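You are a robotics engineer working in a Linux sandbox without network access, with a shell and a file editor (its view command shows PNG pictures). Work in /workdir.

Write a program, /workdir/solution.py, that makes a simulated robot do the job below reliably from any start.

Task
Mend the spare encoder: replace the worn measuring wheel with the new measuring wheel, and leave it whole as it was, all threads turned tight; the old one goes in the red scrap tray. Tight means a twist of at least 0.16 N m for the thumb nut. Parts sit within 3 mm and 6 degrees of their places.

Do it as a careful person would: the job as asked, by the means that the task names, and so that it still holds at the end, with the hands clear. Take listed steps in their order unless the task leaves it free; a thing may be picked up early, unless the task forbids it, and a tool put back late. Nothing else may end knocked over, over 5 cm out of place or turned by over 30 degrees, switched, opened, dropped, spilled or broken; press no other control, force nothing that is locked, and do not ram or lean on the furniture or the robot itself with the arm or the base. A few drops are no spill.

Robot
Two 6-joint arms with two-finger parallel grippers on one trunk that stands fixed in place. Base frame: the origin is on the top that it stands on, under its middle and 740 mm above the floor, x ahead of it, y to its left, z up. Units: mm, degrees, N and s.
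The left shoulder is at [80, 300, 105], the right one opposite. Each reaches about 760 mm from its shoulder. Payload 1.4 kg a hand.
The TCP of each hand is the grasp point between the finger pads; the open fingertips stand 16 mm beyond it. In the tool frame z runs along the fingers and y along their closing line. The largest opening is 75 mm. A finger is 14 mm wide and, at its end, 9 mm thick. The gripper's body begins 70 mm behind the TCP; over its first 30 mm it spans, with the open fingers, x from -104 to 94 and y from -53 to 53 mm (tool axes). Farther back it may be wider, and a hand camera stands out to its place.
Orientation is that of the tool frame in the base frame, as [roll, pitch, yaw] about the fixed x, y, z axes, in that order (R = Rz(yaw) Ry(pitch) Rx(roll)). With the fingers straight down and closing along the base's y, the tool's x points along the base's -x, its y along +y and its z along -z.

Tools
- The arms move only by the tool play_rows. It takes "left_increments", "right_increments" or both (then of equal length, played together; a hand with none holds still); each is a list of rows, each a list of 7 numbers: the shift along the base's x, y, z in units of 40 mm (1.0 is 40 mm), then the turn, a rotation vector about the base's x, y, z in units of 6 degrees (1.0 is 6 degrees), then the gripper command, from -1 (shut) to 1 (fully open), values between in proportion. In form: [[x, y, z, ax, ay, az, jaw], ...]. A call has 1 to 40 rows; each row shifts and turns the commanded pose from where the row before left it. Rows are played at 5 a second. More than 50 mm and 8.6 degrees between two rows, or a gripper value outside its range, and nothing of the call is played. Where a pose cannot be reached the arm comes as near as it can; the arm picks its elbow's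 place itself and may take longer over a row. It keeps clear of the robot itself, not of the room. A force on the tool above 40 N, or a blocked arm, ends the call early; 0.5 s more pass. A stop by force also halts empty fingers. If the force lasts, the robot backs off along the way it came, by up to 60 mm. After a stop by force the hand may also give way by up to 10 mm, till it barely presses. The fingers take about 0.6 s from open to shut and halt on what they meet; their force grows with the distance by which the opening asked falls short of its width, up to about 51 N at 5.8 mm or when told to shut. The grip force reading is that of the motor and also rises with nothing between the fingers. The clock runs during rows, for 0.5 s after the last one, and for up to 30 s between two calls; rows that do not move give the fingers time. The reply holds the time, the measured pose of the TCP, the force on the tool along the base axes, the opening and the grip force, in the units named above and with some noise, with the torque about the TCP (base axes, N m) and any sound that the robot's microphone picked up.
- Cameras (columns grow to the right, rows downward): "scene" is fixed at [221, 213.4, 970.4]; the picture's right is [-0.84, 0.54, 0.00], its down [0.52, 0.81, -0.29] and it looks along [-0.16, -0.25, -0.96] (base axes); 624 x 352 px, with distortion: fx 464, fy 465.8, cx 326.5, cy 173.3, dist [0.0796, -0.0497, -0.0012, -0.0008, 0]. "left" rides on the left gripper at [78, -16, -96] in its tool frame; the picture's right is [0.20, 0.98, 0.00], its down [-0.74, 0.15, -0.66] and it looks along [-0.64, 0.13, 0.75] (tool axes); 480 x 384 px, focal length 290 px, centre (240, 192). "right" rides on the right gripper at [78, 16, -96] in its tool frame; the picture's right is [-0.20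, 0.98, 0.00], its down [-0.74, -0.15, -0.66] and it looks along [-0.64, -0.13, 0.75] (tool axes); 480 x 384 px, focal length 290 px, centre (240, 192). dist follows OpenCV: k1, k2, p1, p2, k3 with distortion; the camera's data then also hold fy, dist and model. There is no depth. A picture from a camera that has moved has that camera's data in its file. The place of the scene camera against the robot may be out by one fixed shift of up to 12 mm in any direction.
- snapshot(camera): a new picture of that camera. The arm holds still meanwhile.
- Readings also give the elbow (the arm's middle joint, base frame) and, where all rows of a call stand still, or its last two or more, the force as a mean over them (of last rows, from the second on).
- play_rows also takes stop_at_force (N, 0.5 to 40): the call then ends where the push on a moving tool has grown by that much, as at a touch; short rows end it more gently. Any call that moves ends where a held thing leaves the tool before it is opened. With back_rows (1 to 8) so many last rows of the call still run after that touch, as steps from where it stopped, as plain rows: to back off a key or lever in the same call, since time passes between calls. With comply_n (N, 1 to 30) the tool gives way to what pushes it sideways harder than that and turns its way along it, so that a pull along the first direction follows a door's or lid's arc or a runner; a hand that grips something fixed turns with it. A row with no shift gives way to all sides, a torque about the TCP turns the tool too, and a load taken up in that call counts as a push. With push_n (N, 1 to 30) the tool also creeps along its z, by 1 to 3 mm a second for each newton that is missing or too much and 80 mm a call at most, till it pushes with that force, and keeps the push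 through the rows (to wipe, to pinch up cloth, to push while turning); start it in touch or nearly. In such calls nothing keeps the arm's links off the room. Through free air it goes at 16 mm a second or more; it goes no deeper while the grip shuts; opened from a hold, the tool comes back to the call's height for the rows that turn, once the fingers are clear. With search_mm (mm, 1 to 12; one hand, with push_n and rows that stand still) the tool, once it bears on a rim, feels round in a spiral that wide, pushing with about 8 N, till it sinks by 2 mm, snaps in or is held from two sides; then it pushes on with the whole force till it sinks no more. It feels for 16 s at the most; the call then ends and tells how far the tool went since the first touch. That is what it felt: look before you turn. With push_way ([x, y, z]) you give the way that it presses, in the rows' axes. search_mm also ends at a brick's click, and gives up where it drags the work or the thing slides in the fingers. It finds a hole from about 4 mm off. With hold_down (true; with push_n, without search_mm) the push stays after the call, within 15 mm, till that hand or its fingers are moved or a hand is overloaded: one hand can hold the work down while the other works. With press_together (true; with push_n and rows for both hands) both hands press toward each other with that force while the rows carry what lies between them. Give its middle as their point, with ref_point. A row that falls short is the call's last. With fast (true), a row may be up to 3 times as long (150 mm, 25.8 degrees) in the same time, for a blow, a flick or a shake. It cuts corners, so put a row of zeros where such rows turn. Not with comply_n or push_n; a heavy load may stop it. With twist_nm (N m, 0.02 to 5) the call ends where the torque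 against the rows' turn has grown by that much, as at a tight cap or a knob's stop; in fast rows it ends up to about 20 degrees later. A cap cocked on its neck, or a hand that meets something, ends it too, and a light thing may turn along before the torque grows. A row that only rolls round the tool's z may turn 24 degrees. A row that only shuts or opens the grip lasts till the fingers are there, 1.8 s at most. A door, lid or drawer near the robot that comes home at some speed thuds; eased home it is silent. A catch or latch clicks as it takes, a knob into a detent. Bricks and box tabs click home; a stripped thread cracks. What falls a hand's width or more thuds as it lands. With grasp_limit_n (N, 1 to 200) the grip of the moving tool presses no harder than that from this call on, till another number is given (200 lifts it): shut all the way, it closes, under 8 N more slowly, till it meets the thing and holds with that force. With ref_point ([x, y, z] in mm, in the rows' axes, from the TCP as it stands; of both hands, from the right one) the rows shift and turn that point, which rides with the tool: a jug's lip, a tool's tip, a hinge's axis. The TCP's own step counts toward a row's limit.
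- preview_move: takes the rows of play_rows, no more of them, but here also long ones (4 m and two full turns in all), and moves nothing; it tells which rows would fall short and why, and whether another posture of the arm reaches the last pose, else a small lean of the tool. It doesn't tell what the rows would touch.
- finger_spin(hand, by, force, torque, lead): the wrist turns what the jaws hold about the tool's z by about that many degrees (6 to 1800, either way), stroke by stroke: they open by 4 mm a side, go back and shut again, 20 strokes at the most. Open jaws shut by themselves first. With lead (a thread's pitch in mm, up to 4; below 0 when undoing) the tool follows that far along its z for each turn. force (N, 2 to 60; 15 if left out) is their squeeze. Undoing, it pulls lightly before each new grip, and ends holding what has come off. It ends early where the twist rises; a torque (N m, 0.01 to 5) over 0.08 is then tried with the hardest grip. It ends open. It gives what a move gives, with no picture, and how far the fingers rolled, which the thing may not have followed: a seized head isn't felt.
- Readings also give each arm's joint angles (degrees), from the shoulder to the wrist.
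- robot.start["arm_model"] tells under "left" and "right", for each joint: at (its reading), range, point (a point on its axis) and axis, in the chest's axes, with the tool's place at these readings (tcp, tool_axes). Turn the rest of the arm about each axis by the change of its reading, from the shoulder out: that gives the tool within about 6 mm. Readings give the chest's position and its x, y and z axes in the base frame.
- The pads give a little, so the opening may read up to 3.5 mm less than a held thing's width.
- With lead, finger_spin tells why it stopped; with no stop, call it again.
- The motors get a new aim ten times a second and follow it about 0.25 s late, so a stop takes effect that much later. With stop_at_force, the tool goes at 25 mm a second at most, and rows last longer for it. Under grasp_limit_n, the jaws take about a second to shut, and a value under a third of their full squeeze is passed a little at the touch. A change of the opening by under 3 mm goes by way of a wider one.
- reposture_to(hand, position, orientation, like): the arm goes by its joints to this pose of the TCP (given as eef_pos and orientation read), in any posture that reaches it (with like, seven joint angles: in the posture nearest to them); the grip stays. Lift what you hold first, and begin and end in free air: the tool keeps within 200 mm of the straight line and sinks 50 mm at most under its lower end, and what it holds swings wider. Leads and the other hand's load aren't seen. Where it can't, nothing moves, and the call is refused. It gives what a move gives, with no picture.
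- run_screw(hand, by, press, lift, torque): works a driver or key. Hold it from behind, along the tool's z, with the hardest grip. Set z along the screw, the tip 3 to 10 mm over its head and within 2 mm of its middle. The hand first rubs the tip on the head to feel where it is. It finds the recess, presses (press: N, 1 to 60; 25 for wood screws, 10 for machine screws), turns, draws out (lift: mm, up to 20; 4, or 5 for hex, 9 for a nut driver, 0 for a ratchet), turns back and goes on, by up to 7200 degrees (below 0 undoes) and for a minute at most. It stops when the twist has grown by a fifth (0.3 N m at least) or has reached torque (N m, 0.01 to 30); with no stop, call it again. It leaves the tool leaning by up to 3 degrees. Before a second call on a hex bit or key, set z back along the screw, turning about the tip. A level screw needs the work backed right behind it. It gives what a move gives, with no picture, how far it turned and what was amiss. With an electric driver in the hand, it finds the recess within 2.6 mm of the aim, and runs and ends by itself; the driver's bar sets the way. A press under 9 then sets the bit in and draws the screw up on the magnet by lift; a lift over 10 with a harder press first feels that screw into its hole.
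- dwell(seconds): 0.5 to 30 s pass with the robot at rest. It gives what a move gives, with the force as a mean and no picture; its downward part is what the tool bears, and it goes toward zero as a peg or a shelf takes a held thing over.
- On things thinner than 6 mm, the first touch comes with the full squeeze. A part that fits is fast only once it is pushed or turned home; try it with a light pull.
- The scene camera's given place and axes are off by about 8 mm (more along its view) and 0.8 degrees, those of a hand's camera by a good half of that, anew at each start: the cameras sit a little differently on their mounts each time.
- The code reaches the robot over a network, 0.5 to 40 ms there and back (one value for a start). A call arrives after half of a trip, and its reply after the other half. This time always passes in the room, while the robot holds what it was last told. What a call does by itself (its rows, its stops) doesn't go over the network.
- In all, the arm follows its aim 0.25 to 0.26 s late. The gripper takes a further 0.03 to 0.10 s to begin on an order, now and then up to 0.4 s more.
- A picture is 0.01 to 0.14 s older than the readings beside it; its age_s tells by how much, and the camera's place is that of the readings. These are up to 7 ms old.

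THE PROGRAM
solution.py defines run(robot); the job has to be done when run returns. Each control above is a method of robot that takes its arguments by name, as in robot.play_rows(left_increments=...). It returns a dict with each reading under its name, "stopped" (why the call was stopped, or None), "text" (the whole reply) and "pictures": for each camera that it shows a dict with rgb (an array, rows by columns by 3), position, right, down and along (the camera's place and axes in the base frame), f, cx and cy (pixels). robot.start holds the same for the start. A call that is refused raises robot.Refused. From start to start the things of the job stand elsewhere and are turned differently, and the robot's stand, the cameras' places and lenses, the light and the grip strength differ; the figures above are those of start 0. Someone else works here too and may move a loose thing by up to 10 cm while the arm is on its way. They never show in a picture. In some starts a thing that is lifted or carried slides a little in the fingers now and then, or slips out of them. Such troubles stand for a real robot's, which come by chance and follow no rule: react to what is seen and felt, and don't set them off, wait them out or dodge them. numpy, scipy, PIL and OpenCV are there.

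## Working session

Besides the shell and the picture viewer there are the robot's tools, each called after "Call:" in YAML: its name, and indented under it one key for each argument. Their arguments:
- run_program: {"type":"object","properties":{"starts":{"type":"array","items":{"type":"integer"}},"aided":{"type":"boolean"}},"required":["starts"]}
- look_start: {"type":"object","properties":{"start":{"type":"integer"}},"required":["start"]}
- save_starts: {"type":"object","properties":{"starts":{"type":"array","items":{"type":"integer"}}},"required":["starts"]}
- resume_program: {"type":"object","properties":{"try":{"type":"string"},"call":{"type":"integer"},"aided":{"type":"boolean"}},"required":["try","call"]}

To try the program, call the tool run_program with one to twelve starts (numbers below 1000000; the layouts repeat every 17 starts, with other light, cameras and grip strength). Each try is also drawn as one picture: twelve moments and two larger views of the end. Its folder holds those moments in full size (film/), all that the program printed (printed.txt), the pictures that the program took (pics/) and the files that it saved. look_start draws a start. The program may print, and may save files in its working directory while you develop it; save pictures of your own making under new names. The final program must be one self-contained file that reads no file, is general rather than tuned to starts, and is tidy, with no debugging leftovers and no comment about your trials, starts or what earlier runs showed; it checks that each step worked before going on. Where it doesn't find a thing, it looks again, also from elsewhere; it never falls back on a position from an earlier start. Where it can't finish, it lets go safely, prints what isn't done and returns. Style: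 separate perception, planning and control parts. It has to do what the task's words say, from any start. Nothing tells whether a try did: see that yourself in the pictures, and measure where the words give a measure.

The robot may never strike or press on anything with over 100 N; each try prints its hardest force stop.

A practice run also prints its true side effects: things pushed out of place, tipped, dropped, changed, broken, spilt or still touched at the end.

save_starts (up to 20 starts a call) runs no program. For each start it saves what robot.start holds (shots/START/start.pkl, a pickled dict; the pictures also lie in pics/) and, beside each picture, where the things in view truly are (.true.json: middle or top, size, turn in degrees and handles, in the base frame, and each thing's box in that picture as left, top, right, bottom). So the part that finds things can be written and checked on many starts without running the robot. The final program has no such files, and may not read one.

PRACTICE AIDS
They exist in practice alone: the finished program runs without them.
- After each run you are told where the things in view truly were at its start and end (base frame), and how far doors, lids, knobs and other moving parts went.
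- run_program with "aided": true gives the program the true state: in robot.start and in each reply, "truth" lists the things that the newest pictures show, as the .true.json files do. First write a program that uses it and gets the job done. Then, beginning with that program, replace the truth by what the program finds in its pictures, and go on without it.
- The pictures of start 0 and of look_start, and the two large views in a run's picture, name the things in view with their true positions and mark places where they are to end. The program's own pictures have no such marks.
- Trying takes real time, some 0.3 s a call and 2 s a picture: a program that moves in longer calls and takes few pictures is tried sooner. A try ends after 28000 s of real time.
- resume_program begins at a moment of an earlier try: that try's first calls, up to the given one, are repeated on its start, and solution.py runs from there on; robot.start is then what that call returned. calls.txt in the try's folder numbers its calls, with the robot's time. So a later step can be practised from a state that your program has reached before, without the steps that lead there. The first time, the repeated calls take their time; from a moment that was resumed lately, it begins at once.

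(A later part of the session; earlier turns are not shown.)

```bash
cd /workdir && cat src/c_models.py src/d_table.py
```

```text
# =====================================================================================
# Perception: the shapes of the fingers, the encoder and its parts
# =====================================================================================

@dataclass(frozen=True)
class Part:
    """A turned part.  Its frame lies in the middle of its underside."""
    name: str
    colour: str
    solids: tuple           # upright cylinders: radius, foot, top
    rings: tuple            # circles that show sharply from above: radius, height, side, channel, sign
    outline: tuple          # cylinders whose outlines show from any side: radius, foot, top, channel, sign
    hollows: tuple          # dark circles on its ends: radius, height, channel
    tilts: tuple            # at which it can rest on a flat top
    seat: float             # height of its underside on the encoder
    tip_height: float       # of the fingertips above its underside, in the usual grip
    grip_width: float
    grip_lean: float = 0.0  # leaning fingers let the arm reach higher
    hex_bore: bool = False
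    either_way_up: bool = False

    @property
    def radius(self):
        return max(solid[0] for solid in self.solids)

    @property
    def height(self):
        return self.solids[-1][2]

    @property
    def tipping_angle(self):
        """The tilt from which it still falls back on its underside."""
        return float(np.degrees(np.arctan2(self.solids[0][0], self.height / 2)))

    def width_when(self, place):
        """A part that is more on its side than upright is gripped where it is widest."""
        return self.grip_width if tilt_of(place) < 45 else 2 * self.radius

    def middle(self, place):
        return carry(place, (0, 0, self.height / 2))

    def lowest(self, place):
        return min(carry(place, cylinder_points(*solid))[:, 2].min() for solid in self.solids)

    def footing(self, place):
        """The spot under its middle on the level that bears it."""
        return np.r_[self.middle(place)[:2], self.lowest(place)]

    def settled(self, found):
        """A measured pose, made exactly level if the part seems to lie on one of its ends."""
        if is_upright(found):
            return pose(place_of(found))
        return self.set_on(self.footing(found), pose(turn=(180, 0, 0))) if tilt_of(found) > 165 else found

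    def set_on(self, place, attitude):
        """The pose, turned like this one, in which the part rests on a place."""
        return nudged(attitude, place - self.footing(attitude))


@dataclass(frozen=True)
class Tray:
    name: str = "scrap tray"
    colour: str = "red"
    radius: float = 62.0
    height: float = 28.0
    floor: float = 4.0


TRAY = Tray()
NEW_WHEEL = Part("new wheel", "steel", solids=((31.5, 0.0, 12.0), (12.0, 12.0, 24.0)),
                 rings=((26.4, 11.9, "all", "light", 1), (30.4, 9.6, "near", "light", -1),
                        (31.4, 4.8, "near", "light", 1)),
                 outline=((29.8, 0.2, 11.8, "light", 0), (11.8, 13.2, 23.7, "light", 0)),
                 hollows=((26.4, 11.9, "light"), (6.3, 24.0, "light"), (6.3, 0.0, "light")), tilts=(0, 90, 180),
                 seat=66.0, tip_height=13.1, grip_width=24.0, grip_lean=8.0, hex_bore=True)
WORN_WHEEL = replace(NEW_WHEEL, name="worn wheel", colour="dull", rings=NEW_WHEEL.rings[:1], either_way_up=True)
WASHER = Part("washer", "brass", solids=((15.0, 0.0, 10.0),),
              rings=((14.55, 9.2, "far", "gold", -1), (14.55, 0.7, "near", "gold", -1)),
              outline=((14.1, 0.3, 9.7, "gold", -1),), hollows=((4.3, 0.0, "light"), (4.3, 10.0, "light")),
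              tilts=(0, 90), seat=90.0, tip_height=1.3, grip_width=29.0, either_way_up=True)
NUT = Part("thumb nut", "black", solids=((10.0, 0.0, 8.0), (16.5, 8.0, 21.0)),
           rings=((15.5, 20.9, "far", "light", 1), (15.9, 8.1, "near", "light", 1)),
           outline=((8.8, 0.2, 6.0, "shade", 1), (15.7, 8.3, 20.8, "shade", 1)), hollows=((4.0, 0.0, "shade"),),
           tilts=(0, 39, 90, 180), seat=100.0, tip_height=6.0, grip_width=33.5)
BORE_APOTHEM = 6.0

FOOT_PLATE_HALF = (33.0, 100.0)        # of the plate under each arm
FOOT_SOLIDS = ((42.0, 0.0, 150.0),)
TRUNK_SOLIDS = ((42.0, 0.0, 40.0), (34.0, 40.0, 100.0), (22.0, 100.0, 200.0), (22.0, 200.0, 400.0))
PLATE_HALF, PLATE_TOP = (47.6, 59.6), 10.0
PLATE_SCREWS = [(38.1 * i, 50.1 * k) for i in (-1, 1) for k in (-1, 1)]
ENCODER_SOLIDS = ((37.0, 10.0, 22.0), (29.0, 22.0, 57.0), (10.0, 57.0, 66.0), (7.0, 66.0, 89.0), (4.0, 89.0, 110.0))
SHAFT_TOP, STUD_TOP = 89.0, 110.0
THREAD_START, PITCH = 107.0, 1.25      # where the nut's underside stands once it has taken the thread

# A finger's outline as its camera sees it, in tool axes, y counted outwards from its pad.
FINGER_OUTLINE = np.array([[-57.3, 2.7, -44.7], [-7.6, -0.37, 12.06], [5.2, 0.22, 15.83],
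                           [6.7, 2.58, 15.14], [6.75, 7.46, -12.42], [6.9, 20.3, -43.4]])
FINGER_REACH, PAD_MIDDLE = 16.0, 10.0


def designed_mount(side):
    """The hand camera's pose in the tool frame, as designed."""
    k = 1 if side == "left" else -1
    return pose_from_axes((78.25, -16.2 * k, -96.0), (0.2032 * k, 0.9791, 0.001),
                          (-0.7385, 0.153 * k, -0.6566), (-0.643, 0.1335 * k, 0.7543))


def finger_outlines(opening):
    return [FINGER_OUTLINE * [1, side, 1] + [0, side * opening / 2, 0] for side in (-1, 1)]


def finger_model(opening):
    edges = []
    for side, corners in zip((-1, 1), finger_outlines(opening)):
        outwards = [(0, -side, 0), (0, -side, 0), (0, 0, 1), (0, side, 0), (0, side, 0)]
        edges += [line_edge(corners[k], corners[k + 1], outwards[k], count, "light", 1, 0.3 if k == 2 else 0.15)
                  for k, count in enumerate((14, 5, 3, 7, 10))]
    return lambda eye: edges


def bore_edges():
    corners = direction(np.arange(-30.0, 331, 60)) * BORE_APOTHEM / np.cos(np.pi / 6) + [0, 0, NEW_WHEEL.height]
    return [line_edge(corners[k], corners[k + 1], direction(60.0 * k), 5, "light", 1, 0.2) for k in range(6)]


def unhidden(edges, eye, solids):
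    return [edge.only(~behind_cylinders(edge.points, eye, solids)) for edge in edges]


def encoder_solids(stack):
    """The cylinders of the encoder and of the (part, height) pairs on its spindle."""
    return [*ENCODER_SOLIDS, *((radius, foot + height, top + height)
                               for part, height in stack for radius, foot, top in part.solids)]


def part_model(part, others=()):
    return lambda eye: unhidden([ring_edge(eye, *ring) for ring in part.rings], eye, [*part.solids, *others])


def outline_model(part):
    """A part as it shows from any side."""
    def model(eye):
        edges = [edge for cylinder in part.outline for edge in outline_edges(eye, *cylinder)]
        edges += [ring_edge(eye, radius, height, "all", channel, 1, int(1.5 * radius) + 10)
                  for radius, height, channel in part.hollows
                  if (eye[2] - height) * (1 if height else -1) > 0.25 * length(eye)]
        return unhidden(edges, eye, part.solids)
    return model


def encoder_model(stack):
    """The encoder with these (part, height) pairs on its spindle."""
    def model(eye):
        edges = [ring_edge(eye, 36.8, 21.9, "far", "blue", 1), ring_edge(eye, 36.5, 10.5, "near", "blue", 1)]
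        for axis, sign in ((0, 1), (0, -1), (1, 1), (1, -1)):
            outward, along = np.eye(3)[axis] * sign, np.eye(3)[1 - axis] * PLATE_HALF[1 - axis]
            middle = outward * PLATE_HALF[axis] + [0, 0, 2.9 if eye[axis] * sign > PLATE_HALF[axis] else 8.4]
            edges.append(line_edge(middle - along, middle + along, outward, 24, "blue", -1, 0.05))
        edges += [ring_edge(eye, 4.75, 12.6, "all", "blue", 1, 8, screw) for screw in PLATE_SCREWS]
        if stack:
            wheel, height = stack[0]
            edges += [ring_edge(eye, radius, level + height, *kind) for radius, level, *kind in wheel.rings[:2]]
        else:
            edges.append(ring_edge(eye, 10.2, 65.5, "near", "light", -1, 32))
        return unhidden(edges, eye, encoder_solids(stack))
    return model


def cover_fingers(picture, mount, opening):
    for corners in finger_outlines(opening):
        root = corners[[0, 5]] + [0, 0, -25]
        picture.cover(carry(inverse(mount), corners[:5]))
        picture.cover(carry(inverse(mount), np.vstack([corners[[0, 4, 5]], root])))
    picture.covered[int(0.83 * picture.size[1]):] = True


def cover_solids(picture, camera, place, solids):
    for solid in solids:
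        picture.cover(carry(inverse(camera) @ place, cylinder_points(*solid)))


def find_mount(picture, side, opening):
    """The hand camera's true pose in the tool frame, from where it sees the open fingers."""
    camera, model = designed_mount(side), finger_model(opening)
    picture.covered[int(0.83 * picture.size[1]):] = True
    fits = []
    for depth in (-10, 0, 10):
        start = swing_onto_edges(picture, camera, model, pose(camera[:3, 2] * depth), 24)
        fits.append(fit_model(picture, camera, model, start, (5, 3, 5, 0.35, 0.35, 0.35), (12, 8, 5, 3, 2, 1.5),
                              np.eye(4), place_of(camera)))
    best = best_of(fits)
    return Fit(inverse(best.pose) @ camera, best.share, best.support)


def best_of(fits):
    return max(fits, key=lambda fit: fit.support)


def find_encoder(picture, camera, expected, stack):
    """Fit the encoder near where it is expected or, failing that, in a ring of places round there."""
    model = encoder_model(stack)

    def near(place, span):
        def fit(start, reaches):
            return fit_model(picture, camera, model, start, (12, 12, 12, 3, 3, 4), reaches, place, place_of(camera))

        coarse = best_of(fit(start, (14, 10, 6, 4, 2.5, 1.5, 1.5))
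                         for start in (place, swing_onto_edges(picture, camera, model, place, span)))
        # The wheel's rings are easily taken for one another, which tilts the fit.
        starts = [place] + [nudged(coarse.pose, turn=tilt * camera[:3, 0]) for tilt in (-2, 2)]
        return best_of([coarse] + [fit(start, (3, 2, 1.5, 1.5)) for start in starts])

    fit = near(expected, 60)
    if fit.share > 0.8:
        return fit
    return best_of([fit] + [near(nudged(expected, 27 * direction(angle)), 30) for angle in np.arange(0.0, 360, 45)])


def find_part(picture, camera, part, expected, doubt, span):
    """Fit a part's rings, starting within span pixels of where it is expected."""
    model = part_model(part)
    starts = [expected, swing_onto_edges(picture, camera, model, expected, span, 1.5)]
    return best_of(fit_model(picture, camera, model, start, (*doubt, 0.01), (6, 4, 3, 2, 1.5), expected)
                   for start in starts)


def find_outline(picture, camera, part, expected, span, turn_doubt=4):
    """Fit a part's outline near where it is expected; the support counts clear edges less the missing ones."""
    model, eye, middle = outline_model(part), place_of(camera), part.middle(expected)
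    sight = part.middle(swing_onto_edges(picture, camera, model, expected, span, 2.0)) - eye
    seen_at = eye + sight * (middle[2] - eye[2]) / sight[2]
    start = nudged(expected, seen_at - middle)
    found = fit_model(picture, camera, model, start, (12, 12, 9, *[turn_doubt] * 3), (8, 5, 3, 2), start, seen_at).pose
    clearness = agreement(picture, camera, model, found, 1.2, 0.3)
    return Fit(found, clearness.sum() / max(len(clearness), 1), (clearness - 0.3).sum())


def find_lying(views, part, place):
    """Pose of a part that lies any way up near a place, or None; the (picture, camera) views are taken in turn."""
    def oddness(found):
        """Parts mostly lie on the flat, in one of their resting attitudes."""
        unsteady = min(abs(tilt_of(found) - tilt) for tilt in part.tilts)
        above = part.lowest(found) - place[2]
        return np.interp(unsteady, (6, 14), (0, 4)) + np.interp(above, (-30, -20, -8, 6, 30), (40, 8, 0, 0, 4))

    turns = [(0, 0, 0), (0, 180, 0)] + [tilt * direction(angle) for tilt in (35, 65, 90, 120, 150)
                                        for angle in np.arange(0.0, 360, 30 if tilt == 90 else 45)]
    guesses = [(0.0, part.set_on(place, pose(turn=turn))) for turn in turns]
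    for count, view in enumerate(views):
        span, turn_doubt = (24, 4) if count else (44, 15)
        fits = [(score, find_outline(*view, part, found, span, turn_doubt)) for score, found in guesses]
        guesses = sorted(((score + fit.support - oddness(fit.pose), fit.pose) for score, fit in fits),
                         key=lambda guess: -guess[0])[:12]
        print("lying", part.name, [(round(s), round(tilt_of(f)), round(bearing(f[:3, 2]))) for s, f in guesses[:7]], part.footing(guesses[0][1]), [round(f.share, 2) for _, f in fits if f.pose is guesses[0][1]])  # DEBUG
        if guesses[0][0] < 7 * (count + 1):
            return None
    found = guesses[0][1]
    same_both_ways = len(part.solids) == 1
    return found @ pose((0, 0, part.height), (180, 0, 0)) if same_both_ways and tilt_of(found) > 90 else found


def find_held(picture, mount, part, hold):
    """A part's pose in the tool frame; it may have slid or swung between the pads."""
    def fit(swing, span):
        expected = nudged(hold, turn=(0, swing, 0), pivot=(0, 0, PAD_MIDDLE))
        model = part_model(part)
        return best_of(fit_model(picture, mount, model, start, (3, 0.7, 2, 1.5, 5, 0.01), (6, 4, 3, 2, 1.5), expected,
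                                 (0, 0, PAD_MIDDLE))
                       for start in (expected, swing_onto_edges(picture, mount, model, expected, span, 1.5)))

    steady = fit(0, 16)
    if steady.share > 0.8:
        return steady
    return best_of([steady] + [fit(swing, 24) for swing in (-40, -26, -13, 13, 26, 40)])


def find_on_spindle(picture, camera, encoder, part):
    """The height at which a part sits on the encoder's spindle, or None."""
    heights = np.arange(part.seat, STUD_TOP + 1, 3.0)
    fit = best_of(fit_model(picture, camera, part_model(part, [(4.0, 0.0, STUD_TOP - height)]), raised(encoder, height),
                            (0.5, 0.5, 3, 0.5, 0.5, 0.01), (4, 2.5, 1.5)) for height in heights)
    print("spindle", part.name, difference(raised(encoder, part.seat), fit.pose), round(fit.share, 2), fit.support)  # DEBUG
    return max(fit.pose[2, 3], part.seat) if fit.share > 0.55 else None


def find_bore(picture, camera, place):
    """A wheel's pose turned so that its x points at a flat of the bore, and how clearly that shows."""
    def model(eye):
        return bore_edges()

    def contrast(fit):
        return agreement(picture, camera, model, fit.pose, 0.4, 0.5).sum()

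    fits = [fit_model(picture, camera, model, place @ pose(turn=(0, 0, angle)), (0.7, 0.7, 0.7, 0.01, 0.01, 15),
                      (3, 2, 1.5, 1.2)) for angle in (-20, 0, 20)]
    best = max(fits, key=contrast)
    return nudged(place, turn=(0, 0, difference(place, best.pose)[5])), contrast(best)


# =====================================================================================
# Perception: searching the table top by colour, with any camera
# =====================================================================================

class TopView:
    """A picture redrawn as a map of a level plane, its colours taken relative to the table's."""
    CELL = 2.0
    GRID = np.stack(np.meshgrid(np.arange(-90, 500, CELL), np.arange(-420, 420, CELL), indexing="ij"), -1)

    def __init__(self, picture, camera, height):
        points = carry(inverse(camera), np.dstack([self.GRID, np.full(self.GRID.shape[:2], height)]))
        pixels = picture.project(points).astype(np.float32)
        steep = np.linalg.norm(self.GRID - camera[:2, 3], axis=-1) < 1.7 * (camera[2, 3] - height)
        self.known = picture.shows(pixels) & (points[..., 2] > 0) & steep
        rgb = cv2.remap(picture.rgb, pixels[..., 0], pixels[..., 1], cv2.INTER_LINEAR) + 8
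        middle = self.known & (np.abs(self.GRID - (170, 0)) < (200, 330)).all(-1)
        samples = rgb[middle] if middle.any() else rgb.reshape(-1, 3)
        table = np.median(samples[samples.sum(1) >= np.median(samples.sum(1))], 0)
        self.tints, self.fixtures_show = np.log(rgb / table), picture.backdrop is None
        if not self.fixtures_show:
            self._wipe_fixtures(TopView(picture.backdrop, camera, height))
        red, green, blue = self.tints.transpose(2, 0, 1)
        self.light, self.redness, self.blueness, self.goldness = np.exp(green), red - green, blue - red, green - blue

    def _wipe_fixtures(self, earlier):
        """Give the table's colour to all that an earlier view shows alike."""
        alike = np.abs(cv2.blur(self.tints - earlier.tints, (3, 3))).max(-1) < 0.15
        self.tints[alike & earlier.known & ~earlier.table_coloured(0.8, 0.03)] = 0

    def likeness(self, colour):
        """For each cell, from 0 to 1, how well it has this colour."""
        def between(values, low, high):
            return np.clip((values - low) / (high - low), 0, 1)

        plain = between(self.redness, 0.4, 0.2) * between(self.blueness, 0.45, 0.3) * between(self.goldness, 0.6, 0.3)
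        lit = between(self.light, 0.3, 0.45)
        return {"red": between(self.redness, 0.4, 0.7),
                "blue": between(self.blueness, 0.25, 0.45) * between(self.redness, -0.08, -0.2),
                "brass": between(self.goldness, 0.25, 0.55) * between(self.redness, 0.7, 0.45),
                "black": between(self.light, 0.6, 0.4) * plain,
                "steel": between(self.blueness, 0.03, 0.11) * plain * lit,
                "dull": between(self.light, 0.9, 0.7) * plain * between(self.light, 0.15, 0.3)}[colour]

    def table_coloured(self, least_light, tint):
        untinted = (np.abs(self.blueness) < tint) & (np.abs(self.redness) < tint + 0.02)
        return self.known & (self.light > least_light) & untinted

    def room(self):
        """For each cell, how far the table round it is seen to be bare."""
        bare = cv2.medianBlur(np.pad(self.table_coloured(0.6, 0.08).astype(np.uint8), 3), 5)
        return cv2.distanceTransform(bare, cv2.DIST_L2, 5)[3:-3, 3:-3] * self.CELL

    def _mean(self, values, window):
        """Mean over the known cells of a window round each cell, and the share of it that is known."""
        window = window.astype(np.float32) / window.sum()
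        total, known = (cv2.filter2D((layer * self.known).astype(np.float32), -1, window,
                                     borderType=cv2.BORDER_CONSTANT) for layer in (values, 1.0))
        return total / np.maximum(known, 0.05), known

    def _offsets(self, reach):
        cells = np.arange(-int(reach / self.CELL), int(reach / self.CELL) + 1) * self.CELL
        return np.stack(np.meshgrid(cells, cells, indexing="ij"), -1)

    def _patch_score(self, likeness, patch, border):
        inside, seen = self._mean(likeness, patch)
        return (inside - 1.5 * self._mean(likeness, border)[0]) * np.clip(seen / 0.6, 0, 1)

    def _peak(self, score, radius):
        peak = self.GRID[np.unravel_index(score.argmax(), score.shape)]
        top = (score > 0.95 * score.max()) & (np.linalg.norm(self.GRID - peak, axis=-1) < radius)
        return np.r_[self.GRID[top].mean(0), 0.0]

    def spot(self, thing, weight):
        """The place that looks most like this thing lying on the table, or None."""
        spread = np.linalg.norm(self._offsets(1.5 * thing.radius + 8), axis=-1)
        border = (spread > 1.25 * thing.radius + 2) & (spread < 1.5 * thing.radius + 8)
        score = self._patch_score(self.likeness(thing.colour), spread < 0.9 * thing.radius, border) * weight
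        if thing is not TRAY:
            ground = self.table_coloured(0.35, 0.08) | (self.likeness("red") + self.likeness("blue") > 0.5)
            score *= np.clip((np.prod(self._mean(ground, border), axis=0) - 0.15) / 0.2, 0, 1)
        self.best = float(score.max())  # DEBUG
        return self._peak(score, thing.radius) if score.max() > (0.35 if self.fixtures_show else 0.2) else None

    def robot_place(self, feet):
        """Where the base frame lies on this map, judged by the grey inner ends of the arms' foot plates."""
        offsets, total = self._offsets(50), 0.0
        for foot in feet:
            inward = -np.sign(foot[1])
            beyond = np.maximum(np.abs(offsets[..., 0]) - FOOT_PLATE_HALF[0], inward * offsets[..., 1])
            near_end = inward * offsets[..., 1] > -24
            score = self._patch_score(self.likeness("dull"), near_end & (beyond < 0) & (beyond > -10),
                                      near_end & (beyond > 0) & (beyond < 10))
            end = (foot[:2] + (0, inward * FOOT_PLATE_HALF[1]) + self._offsets(40) - self.GRID[0, 0]) / self.CELL
            total = total + map_coordinates(score.clip(0), np.moveaxis(end, -1, 0), order=1)
        print("robot", round(total.max(), 2))  # DEBUG
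        return np.r_[self._offsets(40)[total > 0.95 * total.max()].mean(0), 0.0] if total.max() > 0.5 else np.zeros(3)

    def plate(self):
        """Pose of the encoder's blue plate, or None."""
        offsets, blue, scores = self._offsets(100), self.likeness("blue"), {}
        for angle in range(-90, 90, 2):
            beyond = (np.abs(offsets @ pose(turn=(0, 0, angle))[:2, :2]) - PLATE_HALF).max(-1)
            patch = (beyond < 0) & (np.linalg.norm(offsets, axis=-1) > 45)
            scores[angle] = self._patch_score(blue, patch, (beyond > 0) & (beyond < 12))
        angle = max(scores, key=lambda angle: scores[angle].max())
        return pose(self._peak(scores[angle], 10), (0, 0, angle)) if scores[angle].max() > 0.35 else None
```

```bash
cd /workdir && cat src/e_planning.py
```

```text
# =====================================================================================
# Planning: grips, routes and places to lay things down
# =====================================================================================

FULL_OPENING, SHUT = 75.0, 0.0
LOW_TRAVEL = 45.0                       # least height of the fingertips or the load on the way
LEAST_GAP, AMPLE_GAP = -15.0, 20.0      # as the generous balls below measure it
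MOST_LEAN = 45.0
OTHER_LEANS = (-10.0, 22.0, 38.0)       # for places near an arm's foot, far from it, or beside something tall
PULL, HOOK_RADIUS, HOOK_OPENING = 35.0, 23.0, 2.0   # for drawing a wheel out of a corner by its disc
TABLE_BACK = -55.0                      # the edge of the top that the robot stands on
PACES = ((1, 1), (0.4, 1), (2.5, 1), (1, 0.3), (1, 3), (0.4, 3), (2.5, 0.3))    # of swing and roll: early under 1

# Balls (x, y, z, radius) that fill a finger, y counted from its pad, and one half of the gripper, camera and wrist.
FINGER_BALLS = [(0, 3, 8, 8), (-4, -1, -18, 12), (-25, -1, -25, 10), (-2, 8, -36, 10), (-30, -4, -50, 25)]
GRIPPER_BALLS = [(-80, 28, -90, 25), (-52, 0, -90, 25), (-25, 28, -90, 25),
                 (-45, 0, -150, 35), (-45, 0, -240, 60), (78, 12, -96, 22)]
WRIST, MOTOR_OFFSET, MOTOR_RADIUS = (-45, 0, -165), 55.0, 45.0      # this motor does not roll with the gripper
BODY_CORNERS = list(product((-104, 94), (-53, 53), (-70,)))


def opening_for(width):
    return min(width + 16, FULL_OPENING)


def lowest_tip(tool, opening=0.0):
    return carry(tool, list(product((-7, 7), (-opening / 2, opening / 2), (FINGER_REACH,))))[:, 2].min()


def pads_at(height, lean):
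    """The tool's pose, at heading 0, with the middle of its pads at this height over the origin."""
    return tool_pose((0, 0, height), 0, lean) @ pose((0, 0, -PAD_MIDDLE))


def stance_for(part, lean):
    """The tool's pose, at heading 0, for holding an upright part whose underside is at the origin."""
    return pads_at(part.tip_height - lowest_tip(pads_at(0, lean)), lean)


def stance_with(hold):
    """The tool's pose, at heading 0, that keeps a held part upright at the origin."""
    return pose(turn=(0, 0, -heading_of(inverse(hold)))) @ inverse(hold)


def tool_at(place, heading, stance):
    return pose(place, (0, 0, heading)) @ stance


def square_heading(heading, flat):
    """The nearest heading at which the pads lie parallel to a hexagon with a flat facing this way."""
    return heading + wrapped(flat - 90 - heading, 60)


def upright_grips(part, place, natural, flat=None):
    """(cost, tool) for taking an upright part.  A wheel sits best with the pads parallel to a flat of its bore."""
    for lean, turn in product((part.grip_lean, *OTHER_LEANS), range(-120, 121, 15)):
        heading = turn + (natural if flat is None else square_heading(natural, flat))
        askew = 0 if flat is None else abs(square_heading(heading, flat) - heading)
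        cost = 0 if lean == part.grip_lean else max(11, 0.35 * lean)
        yield cost + 0.3 * askew, tool_at(place, heading, stance_for(part, lean))


def tumbled_grips(part, found):
    """(cost, tool) for taking a part that has any pose, so that it can be turned the right way up."""
    width, tilt, (_, foot, top) = part.width_when(found), tilt_of(found), max(part.solids)
    across = direction(bearing(found[:3, 2]) + 90) @ found[:3, :3]
    level = found @ pose(turn=(0, 0, bearing(across) - 90))         # the same pose with its y level
    floor = part.lowest(found)
    for lean in part.grip_lean + np.arange(-185, 175, 5.0):
        if abs(abs(lean) - tilt) > MOST_LEAN or tilt < 45 < abs(lean):
            continue
        stance = stance_for(part, lean) if tilt < 45 else pads_at((foot + top) / 2, lean)
        to_turn = abs(wrapped(lean, 180) if part.either_way_up else lean)
        cost = 0.4 * max(0, to_turn - (10 if part.either_way_up else part.tipping_angle)) + 4 * (lean != part.grip_lean)
        for roll in range(0, 360, 15):
            tool = level @ pose(turn=(0, 0, roll)) @ stance
            tool = raised(tool, max(0, floor + 1.3 - lowest_tip(tool, width)))
            slope, sway = 180 - tilt_of(tool), abs(np.degrees(np.arcsin(tool[2, 1])))
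            if slope <= MOST_LEAN and sway < 12:
                yield cost + 0.1 * slope + 0.4 * sway, tool


def lay_down_poses(part, hold, place, natural):
    """(cost, tool) for laying down what is held, as nearly upright as the hand can turn it."""
    upright = stance_with(hold)
    wanted = wrapped(lean_of(upright), 180) if part.either_way_up else lean_of(upright)
    for lean in {float(np.clip(wanted, -limit, limit)) for limit in (MOST_LEAN, 40, 35, 25, 10)}:
        attitude = nudged(upright, turn=(0, lean_of(upright) - lean, 0)) @ hold
        stance = part.set_on(np.zeros(3), attitude) @ inverse(hold)
        for turn in range(-105, 106, 15):
            yield 0.5 * abs(wanted - lean), tool_at(place, natural + turn, stance)


def hand_balls(tool, foot, opening=FULL_OPENING):
    """The centres and radii of balls that fill the hand of an arm with this foot."""
    half = np.vstack([np.add(FINGER_BALLS, (0, opening / 2, 0, 0)), GRIPPER_BALLS])
    balls, wrist, axis = np.vstack([half, half * [1, -1, 1, 1]]), carry(tool, WRIST), tool[:3, 2]
    outward = np.cross(axis, np.cross(direction(bearing(wrist - foot)), axis))
    motor = wrist + MOTOR_OFFSET * outward / length(outward)
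    return np.vstack([carry(tool, balls[:, :3]), motor]), np.r_[balls[:, 3], MOTOR_RADIUS]


def extent_of(tool, foot):
    """How far the hand stands out ahead and to its side of the origin."""
    centres, radii = hand_balls(tool, foot)
    return (centres[:, :2] * [1, np.sign(tool[1, 3])] + radii[:, None]).max(0)


class Layout:
    """What is known about where things are, in the frame in which the encoder was first seen."""

    def __init__(self, feet, rest_extent):
        self.feet, self.origin = feet, np.zeros(3)      # the arms' feet in the base frame, and that frame's place
        self.bounds = rest_extent + (30, 50)            # the room is known to be free only as far as the hands rest
        self.encoder, self.room = None, None
        self.places = {}
        self.ruled_out = []                             # places where a thing was sought in vain
        self.tumbled = set()                            # parts that may not be upright
        self.laid = set()                               # parts that lie where a hand has set them down
        self.failed_grips = []

    def settle_on(self, encoder, room):
        self.encoder, self.room = encoder, room
        self.places = {part: self.on_axis(part.seat) for part in (WORN_WHEEL, WASHER, NUT)}

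    def foot(self, side):
        return self.feet[side] + self.origin

    def outward(self, side, place):
        """The heading at which an arm reaches a place most naturally."""
        return bearing(place - self.foot(side))

    def on_axis(self, height):
        return place_of(self.encoder) + [0, 0, height]

    def from_axis(self, places):
        return np.linalg.norm(np.asarray(places)[..., :2] - self.encoder[:2, 3], axis=-1)

    @property
    def shaft_flat(self):
        return bearing(self.encoder[:3, 1])

    def on_spindle(self, part):
        return part in self.places and self.from_axis(self.places[part]) < 6

    def seated(self, part):
        return self.on_spindle(part) and self.places[part][2] < part.seat + 3

    def in_tray(self, part):
        return length((self.places[part] - self.places[TRAY])[:2]) < TRAY.radius - part.radius + 5

    @property
    def stack(self):
        """The parts on the spindle with their heights, the lowest first."""
        return sorted(((part, place[2]) for part, place in self.places.items() if self.on_spindle(part)),
                      key=lambda pair: pair[1])

    def likelihood(self, thing, fixtures_show):
        """How much a patch of the thing's colour counts in each cell of a top view: little by the robot's fixtures."""
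        def distance(place):
            return np.linalg.norm(cells - place[:2], axis=-1)

        cells = TopView.GRID
        offsets = cells - self.origin[:2]
        on_table = (np.abs(offsets) < self.bounds - 45).all(-1) & (offsets[..., 0] > TABLE_BACK + 5)
        weight = 1.0 * on_table * (self.from_axis(cells) > 40)
        if fixtures_show:
            weight *= np.interp(distance(self.origin), (45, 70), (0, 1))
            weight *= np.interp(offsets[..., 0], (-45, -20), (0.5, 1))
        for foot in map(self.foot, self.feet):
            beyond = np.linalg.norm(np.maximum(np.abs(cells - foot[:2]) - FOOT_PLATE_HALF, 0), axis=-1)
            weight *= np.interp(beyond, (0, 22), (0.33 if fixtures_show else 0.5, 1)) * (distance(foot) > 55)
        if thing is not TRAY:
            for place in self.ruled_out:
                weight *= distance(place) > 20
            for other, place in self.places.items():
                weight *= other in (TRAY, thing) or distance(place) > max(other.radius, 20)
        return weight

    def fixtures(self):
        """(pose, solids) of what stands on the table for good."""
        return [(self.encoder, encoder_solids(self.stack)), (pose(self.origin), TRUNK_SOLIDS),
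                *((pose(self.foot(side)), FOOT_SOLIDS) for side in self.feet)]

    def encoder_cylinders(self):
        return [(*self.encoder[:2, 3], radius, top) for radius, _, top in encoder_solids(self.stack)]

    def trunk_cylinder(self):
        return (*self.origin[:2], 40, 1000)

    def obstacles(self, part, place):
        """Upright cylinders (x, y, radius, top) to keep off when holding a part at this place."""
        rows = [self.trunk_cylinder(), (*self.encoder[:2, 3], PLATE_HALF[1], PLATE_TOP), *self.encoder_cylinders()]
        rows += [(*carry(self.encoder, (*screw, 0))[:2], 10, PLATE_TOP + 3) for screw in PLATE_SCREWS]
        for side in self.feet:
            x, y, _ = self.foot(side)
            end = y - np.sign(y) * (FOOT_PLATE_HALF[1] - 12)
            rows += [(x, y, 60, 160), (x, y - 65 * np.sign(y), 38, 70), (x - 22, end, 14, 70), (x + 22, end, 14, 70)]
        rows += [(*spot[:2], thing.radius, spot[2] + thing.height) for thing, spot in self.places.items()
                 if thing is not part and length((spot - place)[:2]) > thing.radius]
        return rows

    def clearance(self, side, tool, obstacles, opening=FULL_OPENING):
        """The least gap between a hand and upright cylinders."""
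        (centres, radii), obstacles = hand_balls(tool, self.foot(side), opening), np.array(obstacles)
        beside = np.linalg.norm(centres[:, None, :2] - obstacles[:, :2], axis=-1) - obstacles[:, 2]
        above = centres[:, None, 2] - obstacles[:, 3]
        gaps = np.where((beside > 0) & (above > 0), np.hypot(beside, above), np.maximum(beside, above))
        return float((gaps - radii[:, None]).min())

    def overreach(self, side, tool):
        """The shift by which a hand stands outside the free room."""
        ahead, aside = np.maximum(extent_of(nudged(tool, -self.origin), self.feet[side]) - self.bounds, 0)
        return np.array([ahead, aside * np.sign(tool[1, 3]), 0])

    def ranked(self, side, part, place, opening, options):
        """Those of the (cost, tool) options for a part at this place that are safe, the best first."""
        natural, obstacles, merits = self.outward(side, place), self.obstacles(part, place), []
        for cost, tool in options:
            roll = abs(wrapped(heading_of(tool) - natural))
            too_low = carry(tool, BODY_CORNERS)[:, 2].min() < min(place[2], 0) + 4
            if roll > 110 or too_low or self.overreach(side, tool).any():
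                continue
            gap = min(self.clearance(side, tool, obstacles, opening), AMPLE_GAP)
            inward = -np.degrees(np.arcsin(tool[:3, 2] @ direction(natural)))      # the wrist hardly bends that way
            misses = (difference(tool, failed) for failed in self.failed_grips)
            cost += 12 * sum(length(miss[:3]) < 30 and length(miss[3:]) < 25 for miss in misses)
            if gap > LEAST_GAP:
                merits.append((gap - cost - 0.05 * roll - max(0, inward - 10), tool))
        return [tool for _, tool in sorted(merits, key=lambda entry: -entry[0])]

    def grips(self, side, part, found, flat=None, like=None):
        """Tool poses for taking a part that has this pose; those turned like the given one are preferred."""
        place = part.footing(found)
        natural = self.outward(side, place)
        if is_upright(found):
            options = upright_grips(part, place_of(found), natural, flat)
        else:
            options = tumbled_grips(part, found)
        if like is not None:
            options = ((cost + 0.15 * max(0, length(difference(like, tool)[3:]) - 35), tool) for cost, tool in options)
        return self.ranked(side, part, place, opening_for(part.width_when(found)), options)

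    def way_out(self, part, place):
        """The level direction in which a part gets farthest from all that stands round it."""
        def room(way):
            spots = place[:2] + np.outer((0.3, 0.6, 1.0), PULL * way[:2])
            gaps = np.linalg.norm(spots[:, None] - obstacles[:, :2], axis=-1) - obstacles[:, 2]
            return np.minimum(gaps.min(1), spots[:, 0] - self.origin[0] - TABLE_BACK).sum() + 15 * way[0]

        obstacles = np.array(self.obstacles(part, place))
        return max(direction(np.arange(0.0, 360, 15)), key=room)

    def hooks(self, side, part, place, way):
        """Tool poses with the fingertips just over the disc of a wheel, on this side of its hub."""
        options = upright_grips(part, place + HOOK_RADIUS * way, self.outward(side, place))
        return self.ranked(side, part, place, HOOK_OPENING, options)

    def put_downs(self, side, part, hold, opening, place):
        """Tool poses for laying a held part down at this place."""
        return self.ranked(side, part, place, opening, lay_down_poses(part, hold, place, self.outward(side, place)))

    def safe_height(self, place, hang):
        """Height at which a TCP with something hanging this far below it passes over a place."""
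        if self.encoder is None:
            return hang + NUT.seat + NUT.height + 12
        top = max(top for _, _, top in encoder_solids(self.stack))
        return hang + float(np.interp(self.from_axis(place), (75, 145), (top + 12, LOW_TRAVEL)))

    def passable(self, side, tool, hang):
        """The pose drawn back, put aside and raised as far as it takes to pass everything."""
        tool = nudged(tool, -self.overreach(side, tool))
        while self.clearance(side, tool, [self.trunk_cylinder()]) < -5:
            tool = nudged(tool, 4 * direction(bearing(carry(tool, WRIST) - self.origin)))
        tool = raised(tool, max(0, self.safe_height(place_of(tool), hang) - tool[2, 3]))
        while self.encoder is not None and self.clearance(side, tool, self.encoder_cylinders()) < 8:
            tool = raised(tool, 8)
        return tool

    def routes(self, side, start, target, hang):
        """Ways up from the start, round the arm's foot and down to the target, the most direct first."""
        def polar(tool):
            out, heading = place_of(tool) - foot, heading_of(tool)
            lean = difference(pose(), inverse(tool_pose((0, 0, 0), heading)) @ tool)[3:]
            return np.r_[length(out[:2]), bearing(out), wrapped(heading - bearing(out)), tool[2, 3], lean]

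        foot = self.foot(side)
        first, last = polar(start), polar(target)
        count = min(30, 2 + int(max(length(place_of(target) - place_of(start)) / 25, abs(last[2] - first[2]) / 15,
                                    length(last[4:] - first[4:]) / 15)))
        lean_paces = (4 if start[2, 3] > target[2, 3] else 0.25, 0)     # low down the wrist is freest
        for lean_pace, (swing_pace, roll_pace) in product(lean_paces, PACES):
            poses = []
            for share in np.linspace(0, 1, count):
                paces = np.array([1, swing_pace, roll_pace, 1, *[lean_pace] * 3])
                radius, swing, roll, height, *lean = first + (last - first) * share ** paces
                tool = tool_pose(foot + radius * direction(swing) + [0, 0, height], swing + roll) @ pose(turn=lean)
                poses.append(self.passable(side, tool, hang))
            yield poses + [target]

    def parking_place(self, *sides):
        """A bare place out in front of the robot, not far from the encoder, that these arms reach."""
        cells = TopView.GRID
        reaches = np.array([np.linalg.norm(cells - self.foot(side)[:2], axis=-1) for side in sides])
        room = np.min([self.room] + [np.linalg.norm(cells - spot[:2], axis=-1) - 1.4 * thing.radius
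                                     for thing, spot in self.places.items()], axis=0)
        usable = (reaches.min(0) > 210) & (reaches.max(0) < 450) & (self.from_axis(cells) > 135) & (room > 35)
        usable &= (cells[..., 0] > self.origin[0] + 170) & (cells[..., 0] < self.origin[0] + self.bounds[0] - 160)
        if not usable.any():
            raise Trouble("there is no room to lay a part down")
        merit = np.where(usable, 3 * np.minimum(room, 65) - self.from_axis(cells) - 0.3 * reaches.max(0), -np.inf)
        return np.r_[cells[np.unravel_index(merit.argmax(), merit.shape)], 0.0]
```

```bash
cd /workdir && cat src/f_control.py; cat dev/tail.py; cat dev/load.py; cat dev/t60.py; cat dev/at.py; cat dev/dbg.sh; cat dev/askew.py
```

```text
# =====================================================================================
# Control: one hand, moved in the true frame
# =====================================================================================

ROW_SHIFT, ROW_TURN, MOST_ROWS = 40.0, 6.0, 40
MOST_LEAD = np.array([10, 10, 20, 4, 4, 4])
TOUCH_LEAD = 6.0            # the arm presses with about 1 N for each mm by which the command leads
DRAG_FORCE = 6.0
SHOULDER_HEIGHT = 105.0
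BACKLASH = 10.0             # lead that friction may swallow where the way reverses


def between(start, end, shift_step, turn_step):
    """Evenly spaced poses after start, up to end."""
    change = difference(start, end)
    count = max(1, int(np.ceil(max(length(change[:3]) / shift_step, length(change[3:]) / turn_step))))
    return [nudged(start, change[:3] * k / count, change[3:] * k / count) for k in range(1, count + 1)]


class Hand:
    """An arm with its gripper and camera."""

    def __init__(self, robot, side):
        self.robot, self.side, self.reply = robot, side, robot.start
        self.foot = np.array(robot.start["arm_model"][side]["point"][0], float) * [1, 1, 0]
        self.rest = self.command = self.reading
        self.asked_opening = FULL_OPENING
        self.mount = designed_mount(side)
        self.error, self.error_bearing = np.zeros(6), 0.0       # how far the tool truly lies from its reading
        self.lag = None                                         # how far it trails the command on its way down
        self.droop = 8.0                                        # and on its way up
        self.trail = []                                         # the routes by which it came from its rest
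        self.load, self.hold = None, None                       # the part held, and its pose in the tool frame

    def read(self, name):
        return self.reply[f"{self.side}_{name}"]

    @property
    def reading(self):
        turn = Rotation.from_euler("xyz", self.read("orientation"), degrees=True).as_rotvec(degrees=True)
        return pose(self.read("eef_pos"), turn)

    @property
    def opening(self):
        return self.read("grip_width")

    @property
    def tool(self):
        return self._corrected(self.reading, 1)

    @property
    def height(self):
        return self.tool[2, 3]

    @property
    def camera(self):
        return self.tool @ self.mount

    @property
    def aim(self):
        """The commanded pose in the true frame."""
        return self._corrected(self.command, 1)

    @property
    def carried(self):
        """The pose of the part held."""
        return self.tool @ self.hold

    @property
    def hang(self):
        """How far the fingertips or their load reach below the TCP."""
        return max(FINGER_REACH, self.height - self.load.lowest(self.carried) if self.load else 0)

    def _corrected(self, tool, sign):
        """The error added or taken off; its tilt swings round with the arm."""
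        read_place = place_of(tool) - (self.error[:3] if sign < 0 else 0)
        swing = pose(turn=(0, 0, bearing(read_place - self.foot) - self.error_bearing))
        return nudged(tool, sign * self.error[:3], sign * carry(swing, self.error[3:]))

    def learn(self, true_tool):
        self.error = difference(self.reading, true_tool)
        self.error_bearing = bearing(place_of(self.reading) - self.foot)

    def look(self, with_fingers=False):
        picture = Picture(self.robot.snapshot(camera=self.side)["pictures"][self.side])
        if not with_fingers:
            cover_fingers(picture, self.mount, self.opening)
        return picture

    def _rows(self, steps):
        rows, last = [], self.command
        for target, opening in steps:
            command = self._corrected(target, -1)
            change = difference(last, command) / ([ROW_SHIFT] * 3 + [ROW_TURN] * 3)
            rows.append([*change.round(6).tolist(), float(np.clip(2 * opening / FULL_OPENING - 1, -1, 1))])
            last = command
        return {f"{self.side}_increments": rows}, last

    def play(self, steps, **options):
        """Play (true pose, opening) rows; returns why the call was cut short, or None."""
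        for first in range(0, len(steps), MOST_ROWS):
            batch = steps[first:first + MOST_ROWS]
            rows, self.command = self._rows(batch)
            self.asked_opening = batch[-1][1]
            self.reply = self.robot.play_rows(**rows, **options)
            hitch = self.reply["stopped"] or ("out of reach" if "out of reach" in self.reply["text"] else None)
            if hitch:
                self.command = self.reading
            if self.load and self.opening < self.load.grip_width - 9:
                part, self.load = self.load, None
                raise Retry(f"the {part.name} slipped out of the fingers")
            if hitch:
                return hitch
        return None

    def _steps(self, targets, speed, opening=None):
        steps, last = [], self.aim
        for target in targets:
            steps += between(last, target, speed / 5, 8.0)
            last = target
        return [(step, self.asked_opening if opening is None else opening) for step in steps]

    def preview(self, *targets):
        """What the robot says about passing through these poses."""
        rows, _ = self._rows([(target, self.asked_opening) for target in targets])
        return self.robot.preview_move(**rows)["text"]

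    def reaches(self, *targets):
        return "short" not in self.preview(*targets)

    def move(self, *targets, speed=120.0, **options):
        return self.play(self._steps(targets, speed), **options)

    def travel(self, route):
        self.lag = None
        self.trail.append(route)
        return self.move(*route, speed=150)

    def grip(self, opening, **options):
        return self.play([(self.aim, opening)] * 2, **options)

    def grasp(self, part, place):
        """Shut on a part that has this pose."""
        self.grip(SHUT)
        if not -6 < self.opening - part.width_when(place) < 2.5:
            self.grip(opening_for(max(part.width_when(place), self.opening)))
            raise Retry(f"the fingers missed the {part.name}")
        self.load, self.hold = part, inverse(self.tool) @ place
        self.hold[1, 3] = 0.0

    def release(self):
        self.relax()
        self.load = None
        self.grip(opening_for(self.opening + 2))

    def _steer(self, target, shift, gain):
        """Move the command by a shift and by a share of what the tool misses the target by."""
        lead = difference(target, self.aim) + gain * difference(self.tool, target)
        lead = np.clip(lead, -MOST_LEAD, MOST_LEAD)
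        lead[2] = self.aim[2, 3] + shift - target[2, 3]
        return self.move(nudged(target, lead[:3], lead[3:]))

    def settle(self, target, within=0.8, degrees=0.8, tries=5):
        """Lead the command on until friction has let the tool come to the target."""
        for _ in range(tries):
            miss = difference(self.tool, target)
            if length(miss[:2]) < within and abs(miss[2]) < 2 * within and length(miss[3:]) < degrees:
                return
            self._steer(target, 0.8 * miss[2], 0.8)

    def lower(self, line, height, step=4.0, gain=0.7):
        """Go down to a height along the vertical through a pose; tells whether something stopped the tool."""
        moving = False
        if self.lag is None:
            self.lag = self.height - self.aim[2, 3] + BACKLASH
        while self.height > height + 0.5:
            if self.surplus > TOUCH_LEAD:
                return True
            before, drop = self.height, min(step, self.height - height)
            drop = drop if moving else max(drop, 2.0)
            if self._steer(line, -drop, gain if self.surplus < 2 else 0):
                return True
            moving = before - self.height > 0.7 * drop
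            if moving:
                self.lag = self.height - self.aim[2, 3]
        return False

    @property
    def surplus(self):
        """How much farther the command has gone down than the tool has followed it."""
        return self.height - self.aim[2, 3] - (self.lag or 0)

    def relax(self):
        """Take the command back so far that the tool bears on nothing."""
        if self.surplus > 0:
            self.move(raised(self.aim, self.surplus + 1))

    def ease_off(self):
        """Lift the tool just clear of what it bears on, since fingers that scrape the table jolt the arm."""
        if self.surplus > 1.5:
            clear = self.height + 1.2
            self.relax()
            for _ in range(8):
                if self.height > clear:
                    break
                self.move(raised(self.aim, 1.5))

    def rise(self, height, speed=50.0):
        """Go straight up to at least this height; tells whether the tool got there."""
        self.lag = None
        while self.height < height and self.aim[2, 3] - self.height < 20:
            goal = max(height + self.droop, self.aim[2, 3] + height - self.height) + 1
            if self.move(raised(self.aim, goal - self.aim[2, 3]), speed=speed):
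                break
        return self.height > height - 3

    def wiggle(self, shift, roll, tilt):
        """Circle, roll and rock the load while it bears on something, to let it find its way."""
        centre, pivot = self.aim, place_of(self.aim @ self.hold)
        poses = [nudged(centre, size * shift * direction(60.0 * k),
                        size * tilt * direction(-45.0 * k) + [0, 0, size * roll * np.sin(k * np.pi / 6)], pivot)
                 for k, size in enumerate(np.interp(np.arange(25), (0, 3, 20, 24), (0, 1, 1, 0)))]
        self.play([(step, self.asked_opening) for step in poses])

    def drag(self, way, distance):
        """Bear lightly on what the fingertips touch and draw it along; returns how far it came."""
        def gone():
            return (carry(self.tool, (0, 0, FINGER_REACH)) - start) * [1, 1, 0]

        start = carry(self.tool, (0, 0, FINGER_REACH))
        for _ in range(12):
            lift, ahead = np.clip(0.5 * (self.read("wrist_force")[2] - DRAG_FORCE), -2, 4), nudged(self.aim, 12 * way)
            if gone() @ way > distance or not self.reaches(ahead, raised(ahead, 30)):
                break
            if self.move(nudged(self.aim, 6 * way + [0, 0, lift])):
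                break
        self.move(nudged(self.aim, min(0, difference(self.aim, self.tool)[:3] @ way) * way))
        return gone()

    def sidestep(self):
        """Leave a spot from which the robot allows no way straight up."""
        for angle in range(0, 360, 45):
            beside = nudged(self.aim, 12 * direction(angle) + [0, 0, 8])
            if self.reaches(beside, raised(beside, 30)):
                self.move(beside, raised(beside, 30), speed=40)
                return

    def roll_till_it_sinks(self):
        """Turn a hexagonal bore that bears on its shaft until the two match."""
        start = self.height
        for _ in range(16):
            self.move(*self.turning(4))
            if start - self.height > 2:
                return

    def turning(self, angle, rate=8.0):
        """Poses that turn the command about the upright axis of what is held, following the thread."""
        centre = place_of(self.aim) + (place_of(self.carried) - place_of(self.tool) if self.load else 0)
        count = int(np.ceil(abs(angle) / rate))
        return [nudged(self.aim, (0, 0, PITCH * turn / 360), (0, 0, turn), centre)
                for turn in np.linspace(0, angle, count + 1)[1:]]

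    def regrip(self, target, lead, opening):
        """Open, roll back to the target and shut again; returns a better lead for the next time."""
        self.load = None
        self.play([(self.aim, opening)] + self._steps([nudged(target, lead[:3], lead[3:])], 120, opening))
        lead = np.clip(lead + 0.6 * difference(self.tool, target), -MOST_LEAD, MOST_LEAD)
        self.settle(target, 2.0, 2.5, tries=2)
        self.grip(SHUT)
        return lead

    def comes_up(self):
        """Pull lightly on what is held; tells whether it followed."""
        start, before = self.aim, self.height
        self.move(raised(start, 14), speed=25)
        print("rise", round(self.height - before, 1))  # DEBUG
        if self.height - before > 4:
            return True
        self.move(start)
        return False

    def outlines(self):
        """Point sets whose hulls hold the gripper and the arm's links."""
        cube, ball = np.array(list(product((-1, 1), repeat=3))), cylinder_points(1, -0.7, 0.7)
        shoulder, elbow = np.array([self.foot + [0, 0, SHOULDER_HEIGHT], self.read("elbow")]) + self.error[:3]
        wrist = carry(self.tool, (-45, 0, -240))
        return [carry(self.tool, cube * (140, 75, 130) + (10, 0, -110)),
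                np.vstack([shoulder + 45 * ball, elbow + 60 * ball]), np.vstack([elbow + 60 * ball, wrist + 60 * ball])]


# ---------------- development only ----------------
import pickle as _pickle, time as _time
np.set_printoptions(precision=1, suppress=True, linewidth=170)
class _Rec:
    def __init__(s, robot):
        s.r = robot; s.start = robot.start; s.log = [('start', {}, robot.start)]; s.Refused = robot.Refused; s.out = open('trace.txt', 'w')
    def __getattr__(s, n):
        f = getattr(s.r, n)
        def g(**k):
            import sys
            o = f(**k); s.log.append((n, k, o)); names = []; fr = sys._getframe(1)
            while fr and fr.f_code.co_name != 'run': names.append(fr.f_code.co_name); fr = fr.f_back
            line = f"{len(s.log)-1} {'<'.join(x for x in names if x not in ('play', 'move', '_job'))[:48]} "
            if 'left_eef_pos' in o:
                h = 'right' if 'right_increments' in k or k.get('hand') == 'right' else 'left'
                rows = k.get(h + '_increments'); d = np.sum(rows, 0)[:6] * [40, 40, 40, 6, 6, 6] if rows else ''
                line += f"t{o['t']} {h[0]} d{d} p{o[h+'_eef_pos']} o{o[h+'_orientation']} F{o[h+'_wrist_force']} Mz{o[h+'_moment'][2]} w{o[h+'_grip_width']} g{o[h+'_grasp_force']} "
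                line += ' | '.join(l for l in o['text'].split('\n') if not l.startswith(('left_', 'right_', 'chest', 't:', 'left joints', 'right joints')))
            elif n == 'snapshot':
                t = o.get('truth') or []; t = t['things'] if isinstance(t, dict) else t
                line += k['camera'] + ' ' + '; '.join(f"{x['name'][:5]} {[int(v) for v in x['centre']]} y{x['yaw']:.0f} t{x['tilt']}" for x in t if 'centre' in x and 'tray' not in x['name'])
            else: line += o['text'][:200]
            print(line, file=s.out, flush=True)
            return o
        return g
_job = run
def run(robot):
    import builtins
    rec = _Rec(robot); t0 = _time.time(); plain = builtins.print
    def both(*a, **k):
        if 'file' in k or str(a[0])[0].isupper(): plain(*a, **k)
        if 'file' not in k: plain('##', *a, file=rec.out, flush=True)
    globals()['print'] = both
    try: _job(rec)
    finally:
        _pickle.dump(rec.log, open('log.pkl', 'wb')); print('real time', round(_time.time() - t0))
import glob,sys,types,pickle
src=''.join(open(f).read() for f in sorted(glob.glob('/workdir/src/[a-y]_*.py')))
exec(compile(src,'all','exec'))
np.set_printoptions(precision=2,suppress=True,linewidth=170)
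def shots(path):
    L=pickle.load(open(path,'rb')); out=[]; last=None
    for n,k,o in L:
        if 'left_eef_pos' in o: last=o
        if n=='snapshot': out.append((k['camera'],last,o['pictures'][k['camera']],o.get('truth')))
    return L[0][2],out
def reading(r,h):
    m=pose(r[h+'_eef_pos']); m[:3,:3]=Rotation.from_euler('xyz',r[h+'_orientation'],degrees=True).as_matrix(); return m
def draw(pic,cam,items,box=None,k=2.5,S=None,gamma=0.7):
    """items: [(model,pose)]"""
    im=(255*(pic.rgb/255)**gamma).astype(np.uint8)
    cx,cy,h=box or (240,192,240); S=S or int(2*h*k); k=S/(2*h); o=np.array([cx-h,cy-h])
    im=cv2.warpAffine(im,np.array([[k,0,-o[0]*k],[0,k,-o[1]*k]]),(S,S),flags=cv2.INTER_CUBIC)
    for (m,p),col in zip(items,[(0,255,0),(255,0,255),(0,255,255)]):
        for e,px,n in visible_edges(pic,m,inverse(cam)@p):
            for q in px: cv2.circle(im,tuple(((q-o)*k*8).round().astype(int)),6,col,-1,cv2.LINE_AA,3)
    return im
def save(tiles,cols,path='/workdir/dev/v.png'):
    while len(tiles)%cols: tiles.append(tiles[0]*0)
    cv2.imwrite(path,np.vstack([np.hstack(tiles[i:i+cols]) for i in range(0,len(tiles),cols)])[:,:,::-1])
exec(open('/workdir/dev/load.py').read())
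import json
from PIL import Image
def pic(run,name):
    d=json.load(open(f'/workdir/runs/{run}/pics/{name}.json')); d['rgb']=np.array(Image.open(f'/workdir/runs/{run}/pics/{name}.png').convert('RGB')); return Picture(d)
tiles=[]
for run,names in (('037_start400',(302,305,307)),('037_start405',(312,315,321)),('027_start309',(304,307,310))):
    m=find_mount(pic(run,'000_left'),'left',75.0); mount=m.pose; print(run,m.share)
    hold=inverse(stance_for(WASHER,0)); enc=pose((130,30,0),(0,0,0))
    for k,n in enumerate(names):
        p=pic(run,f'{n}_left'); cover_fingers(p,mount,26.5)
        f=find_held(p,mount,WASHER,hold); hold=f.pose if f.share>0.65 else hold
        print(' ',n,'held',round(f.share,2),f.support,place_of(f.pose),f.pose[:2,2]*57.3)
        items=[(part_model(WASHER),hold)]
        if k:
            q=pic(run,f'{n}_left'); cover_fingers(q,mount,26.5); cover_solids(q,mount,hold,WASHER.solids)
            tool=p.stated_pose@inverse(designed_mount('left'))
            e=find_encoder(q,tool@mount,enc,[(NEW_WHEEL,66.0)])
            true_tool=enc@inverse(e.pose)@tool
            print('    enc',round(e.share,2),e.support,difference(tool,true_tool),'washer at',place_of(true_tool@hold),'read',place_of(tool))
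            items.append((encoder_model([(NEW_WHEEL,66.0)]),inverse(tool)@e.pose))
        tiles.append(draw(p,mount,items,(245,200,130),S=420))
save(tiles,3)
"""at.py run idx idx ... : montage of the snapshots with these log indices"""
import sys,pickle,numpy as np,cv2
L=pickle.load(open(f'/workdir/runs/{sys.argv[1]}/log.pkl','rb')); tiles=[]
for a in sys.argv[2:]:
    p=a.split(':'); i=int(p[0]); n,k,o=L[i]; im=o['pictures'][k['camera']]['rgb']
    if len(p)>1:
        cx,cy,h=map(int,p[1].split(',')); s=400/(2*h)
        im=cv2.warpAffine(np.ascontiguousarray(im),np.array([[s,0,-(cx-h)*s],[0,s,-(cy-h)*s]]),(400,400),flags=cv2.INTER_CUBIC)
    t=np.zeros((400,480,3),np.uint8); 
    if im.shape[1]>480: im=cv2.resize(im,(480,int(480*im.shape[0]/im.shape[1])))
    t[:im.shape[0],:im.shape[1]]=im; cv2.putText(t,a,(3,14),0,0.5,(0,255,0)); tiles.append(t)
c=3 if len(tiles)>2 else len(tiles)
while len(tiles)%c: tiles.append(tiles[0]*0)
cv2.imwrite('/workdir/dev/v.png',np.vstack([np.hstack(tiles[i:i+c]) for i in range(0,len(tiles),c)])[:,:,::-1])
#!/bin/bash
# dbg.sh RUN [from-pattern] : debug lines with the number of the call before them
awk '/^[0-9]/{n=$1} /^##/{print n, substr($0,4,200)}' /workdir/runs/$1/trace.txt | grep -v "rise \|mount\|^[0-9]* fix"

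# injected faults: askew grips on the new wheel, first aim of the washer and nut off by 2.5 mm
_sq = square_heading
_grips = Layout.grips
def _askew(self, side, part, found, flat=None, like=None):
    return _grips(self, side, part, found, None if flat is None else flat + (13 if part is NEW_WHEEL else 0), like)
Layout.grips = _askew
_bring = Job.bring_over_stud; _n = {}
def _off(self, heading):
    line = _bring(self, heading); part = self.hand.load; _n[part] = _n.get(part, 0) + 1
    if part is WASHER and _n[part] == 1:
        line = nudged(line, 2.7 * direction(np.random.uniform(0, 360))); self.hand.settle(line)
    return line
Job.bring_over_stud = _off
```

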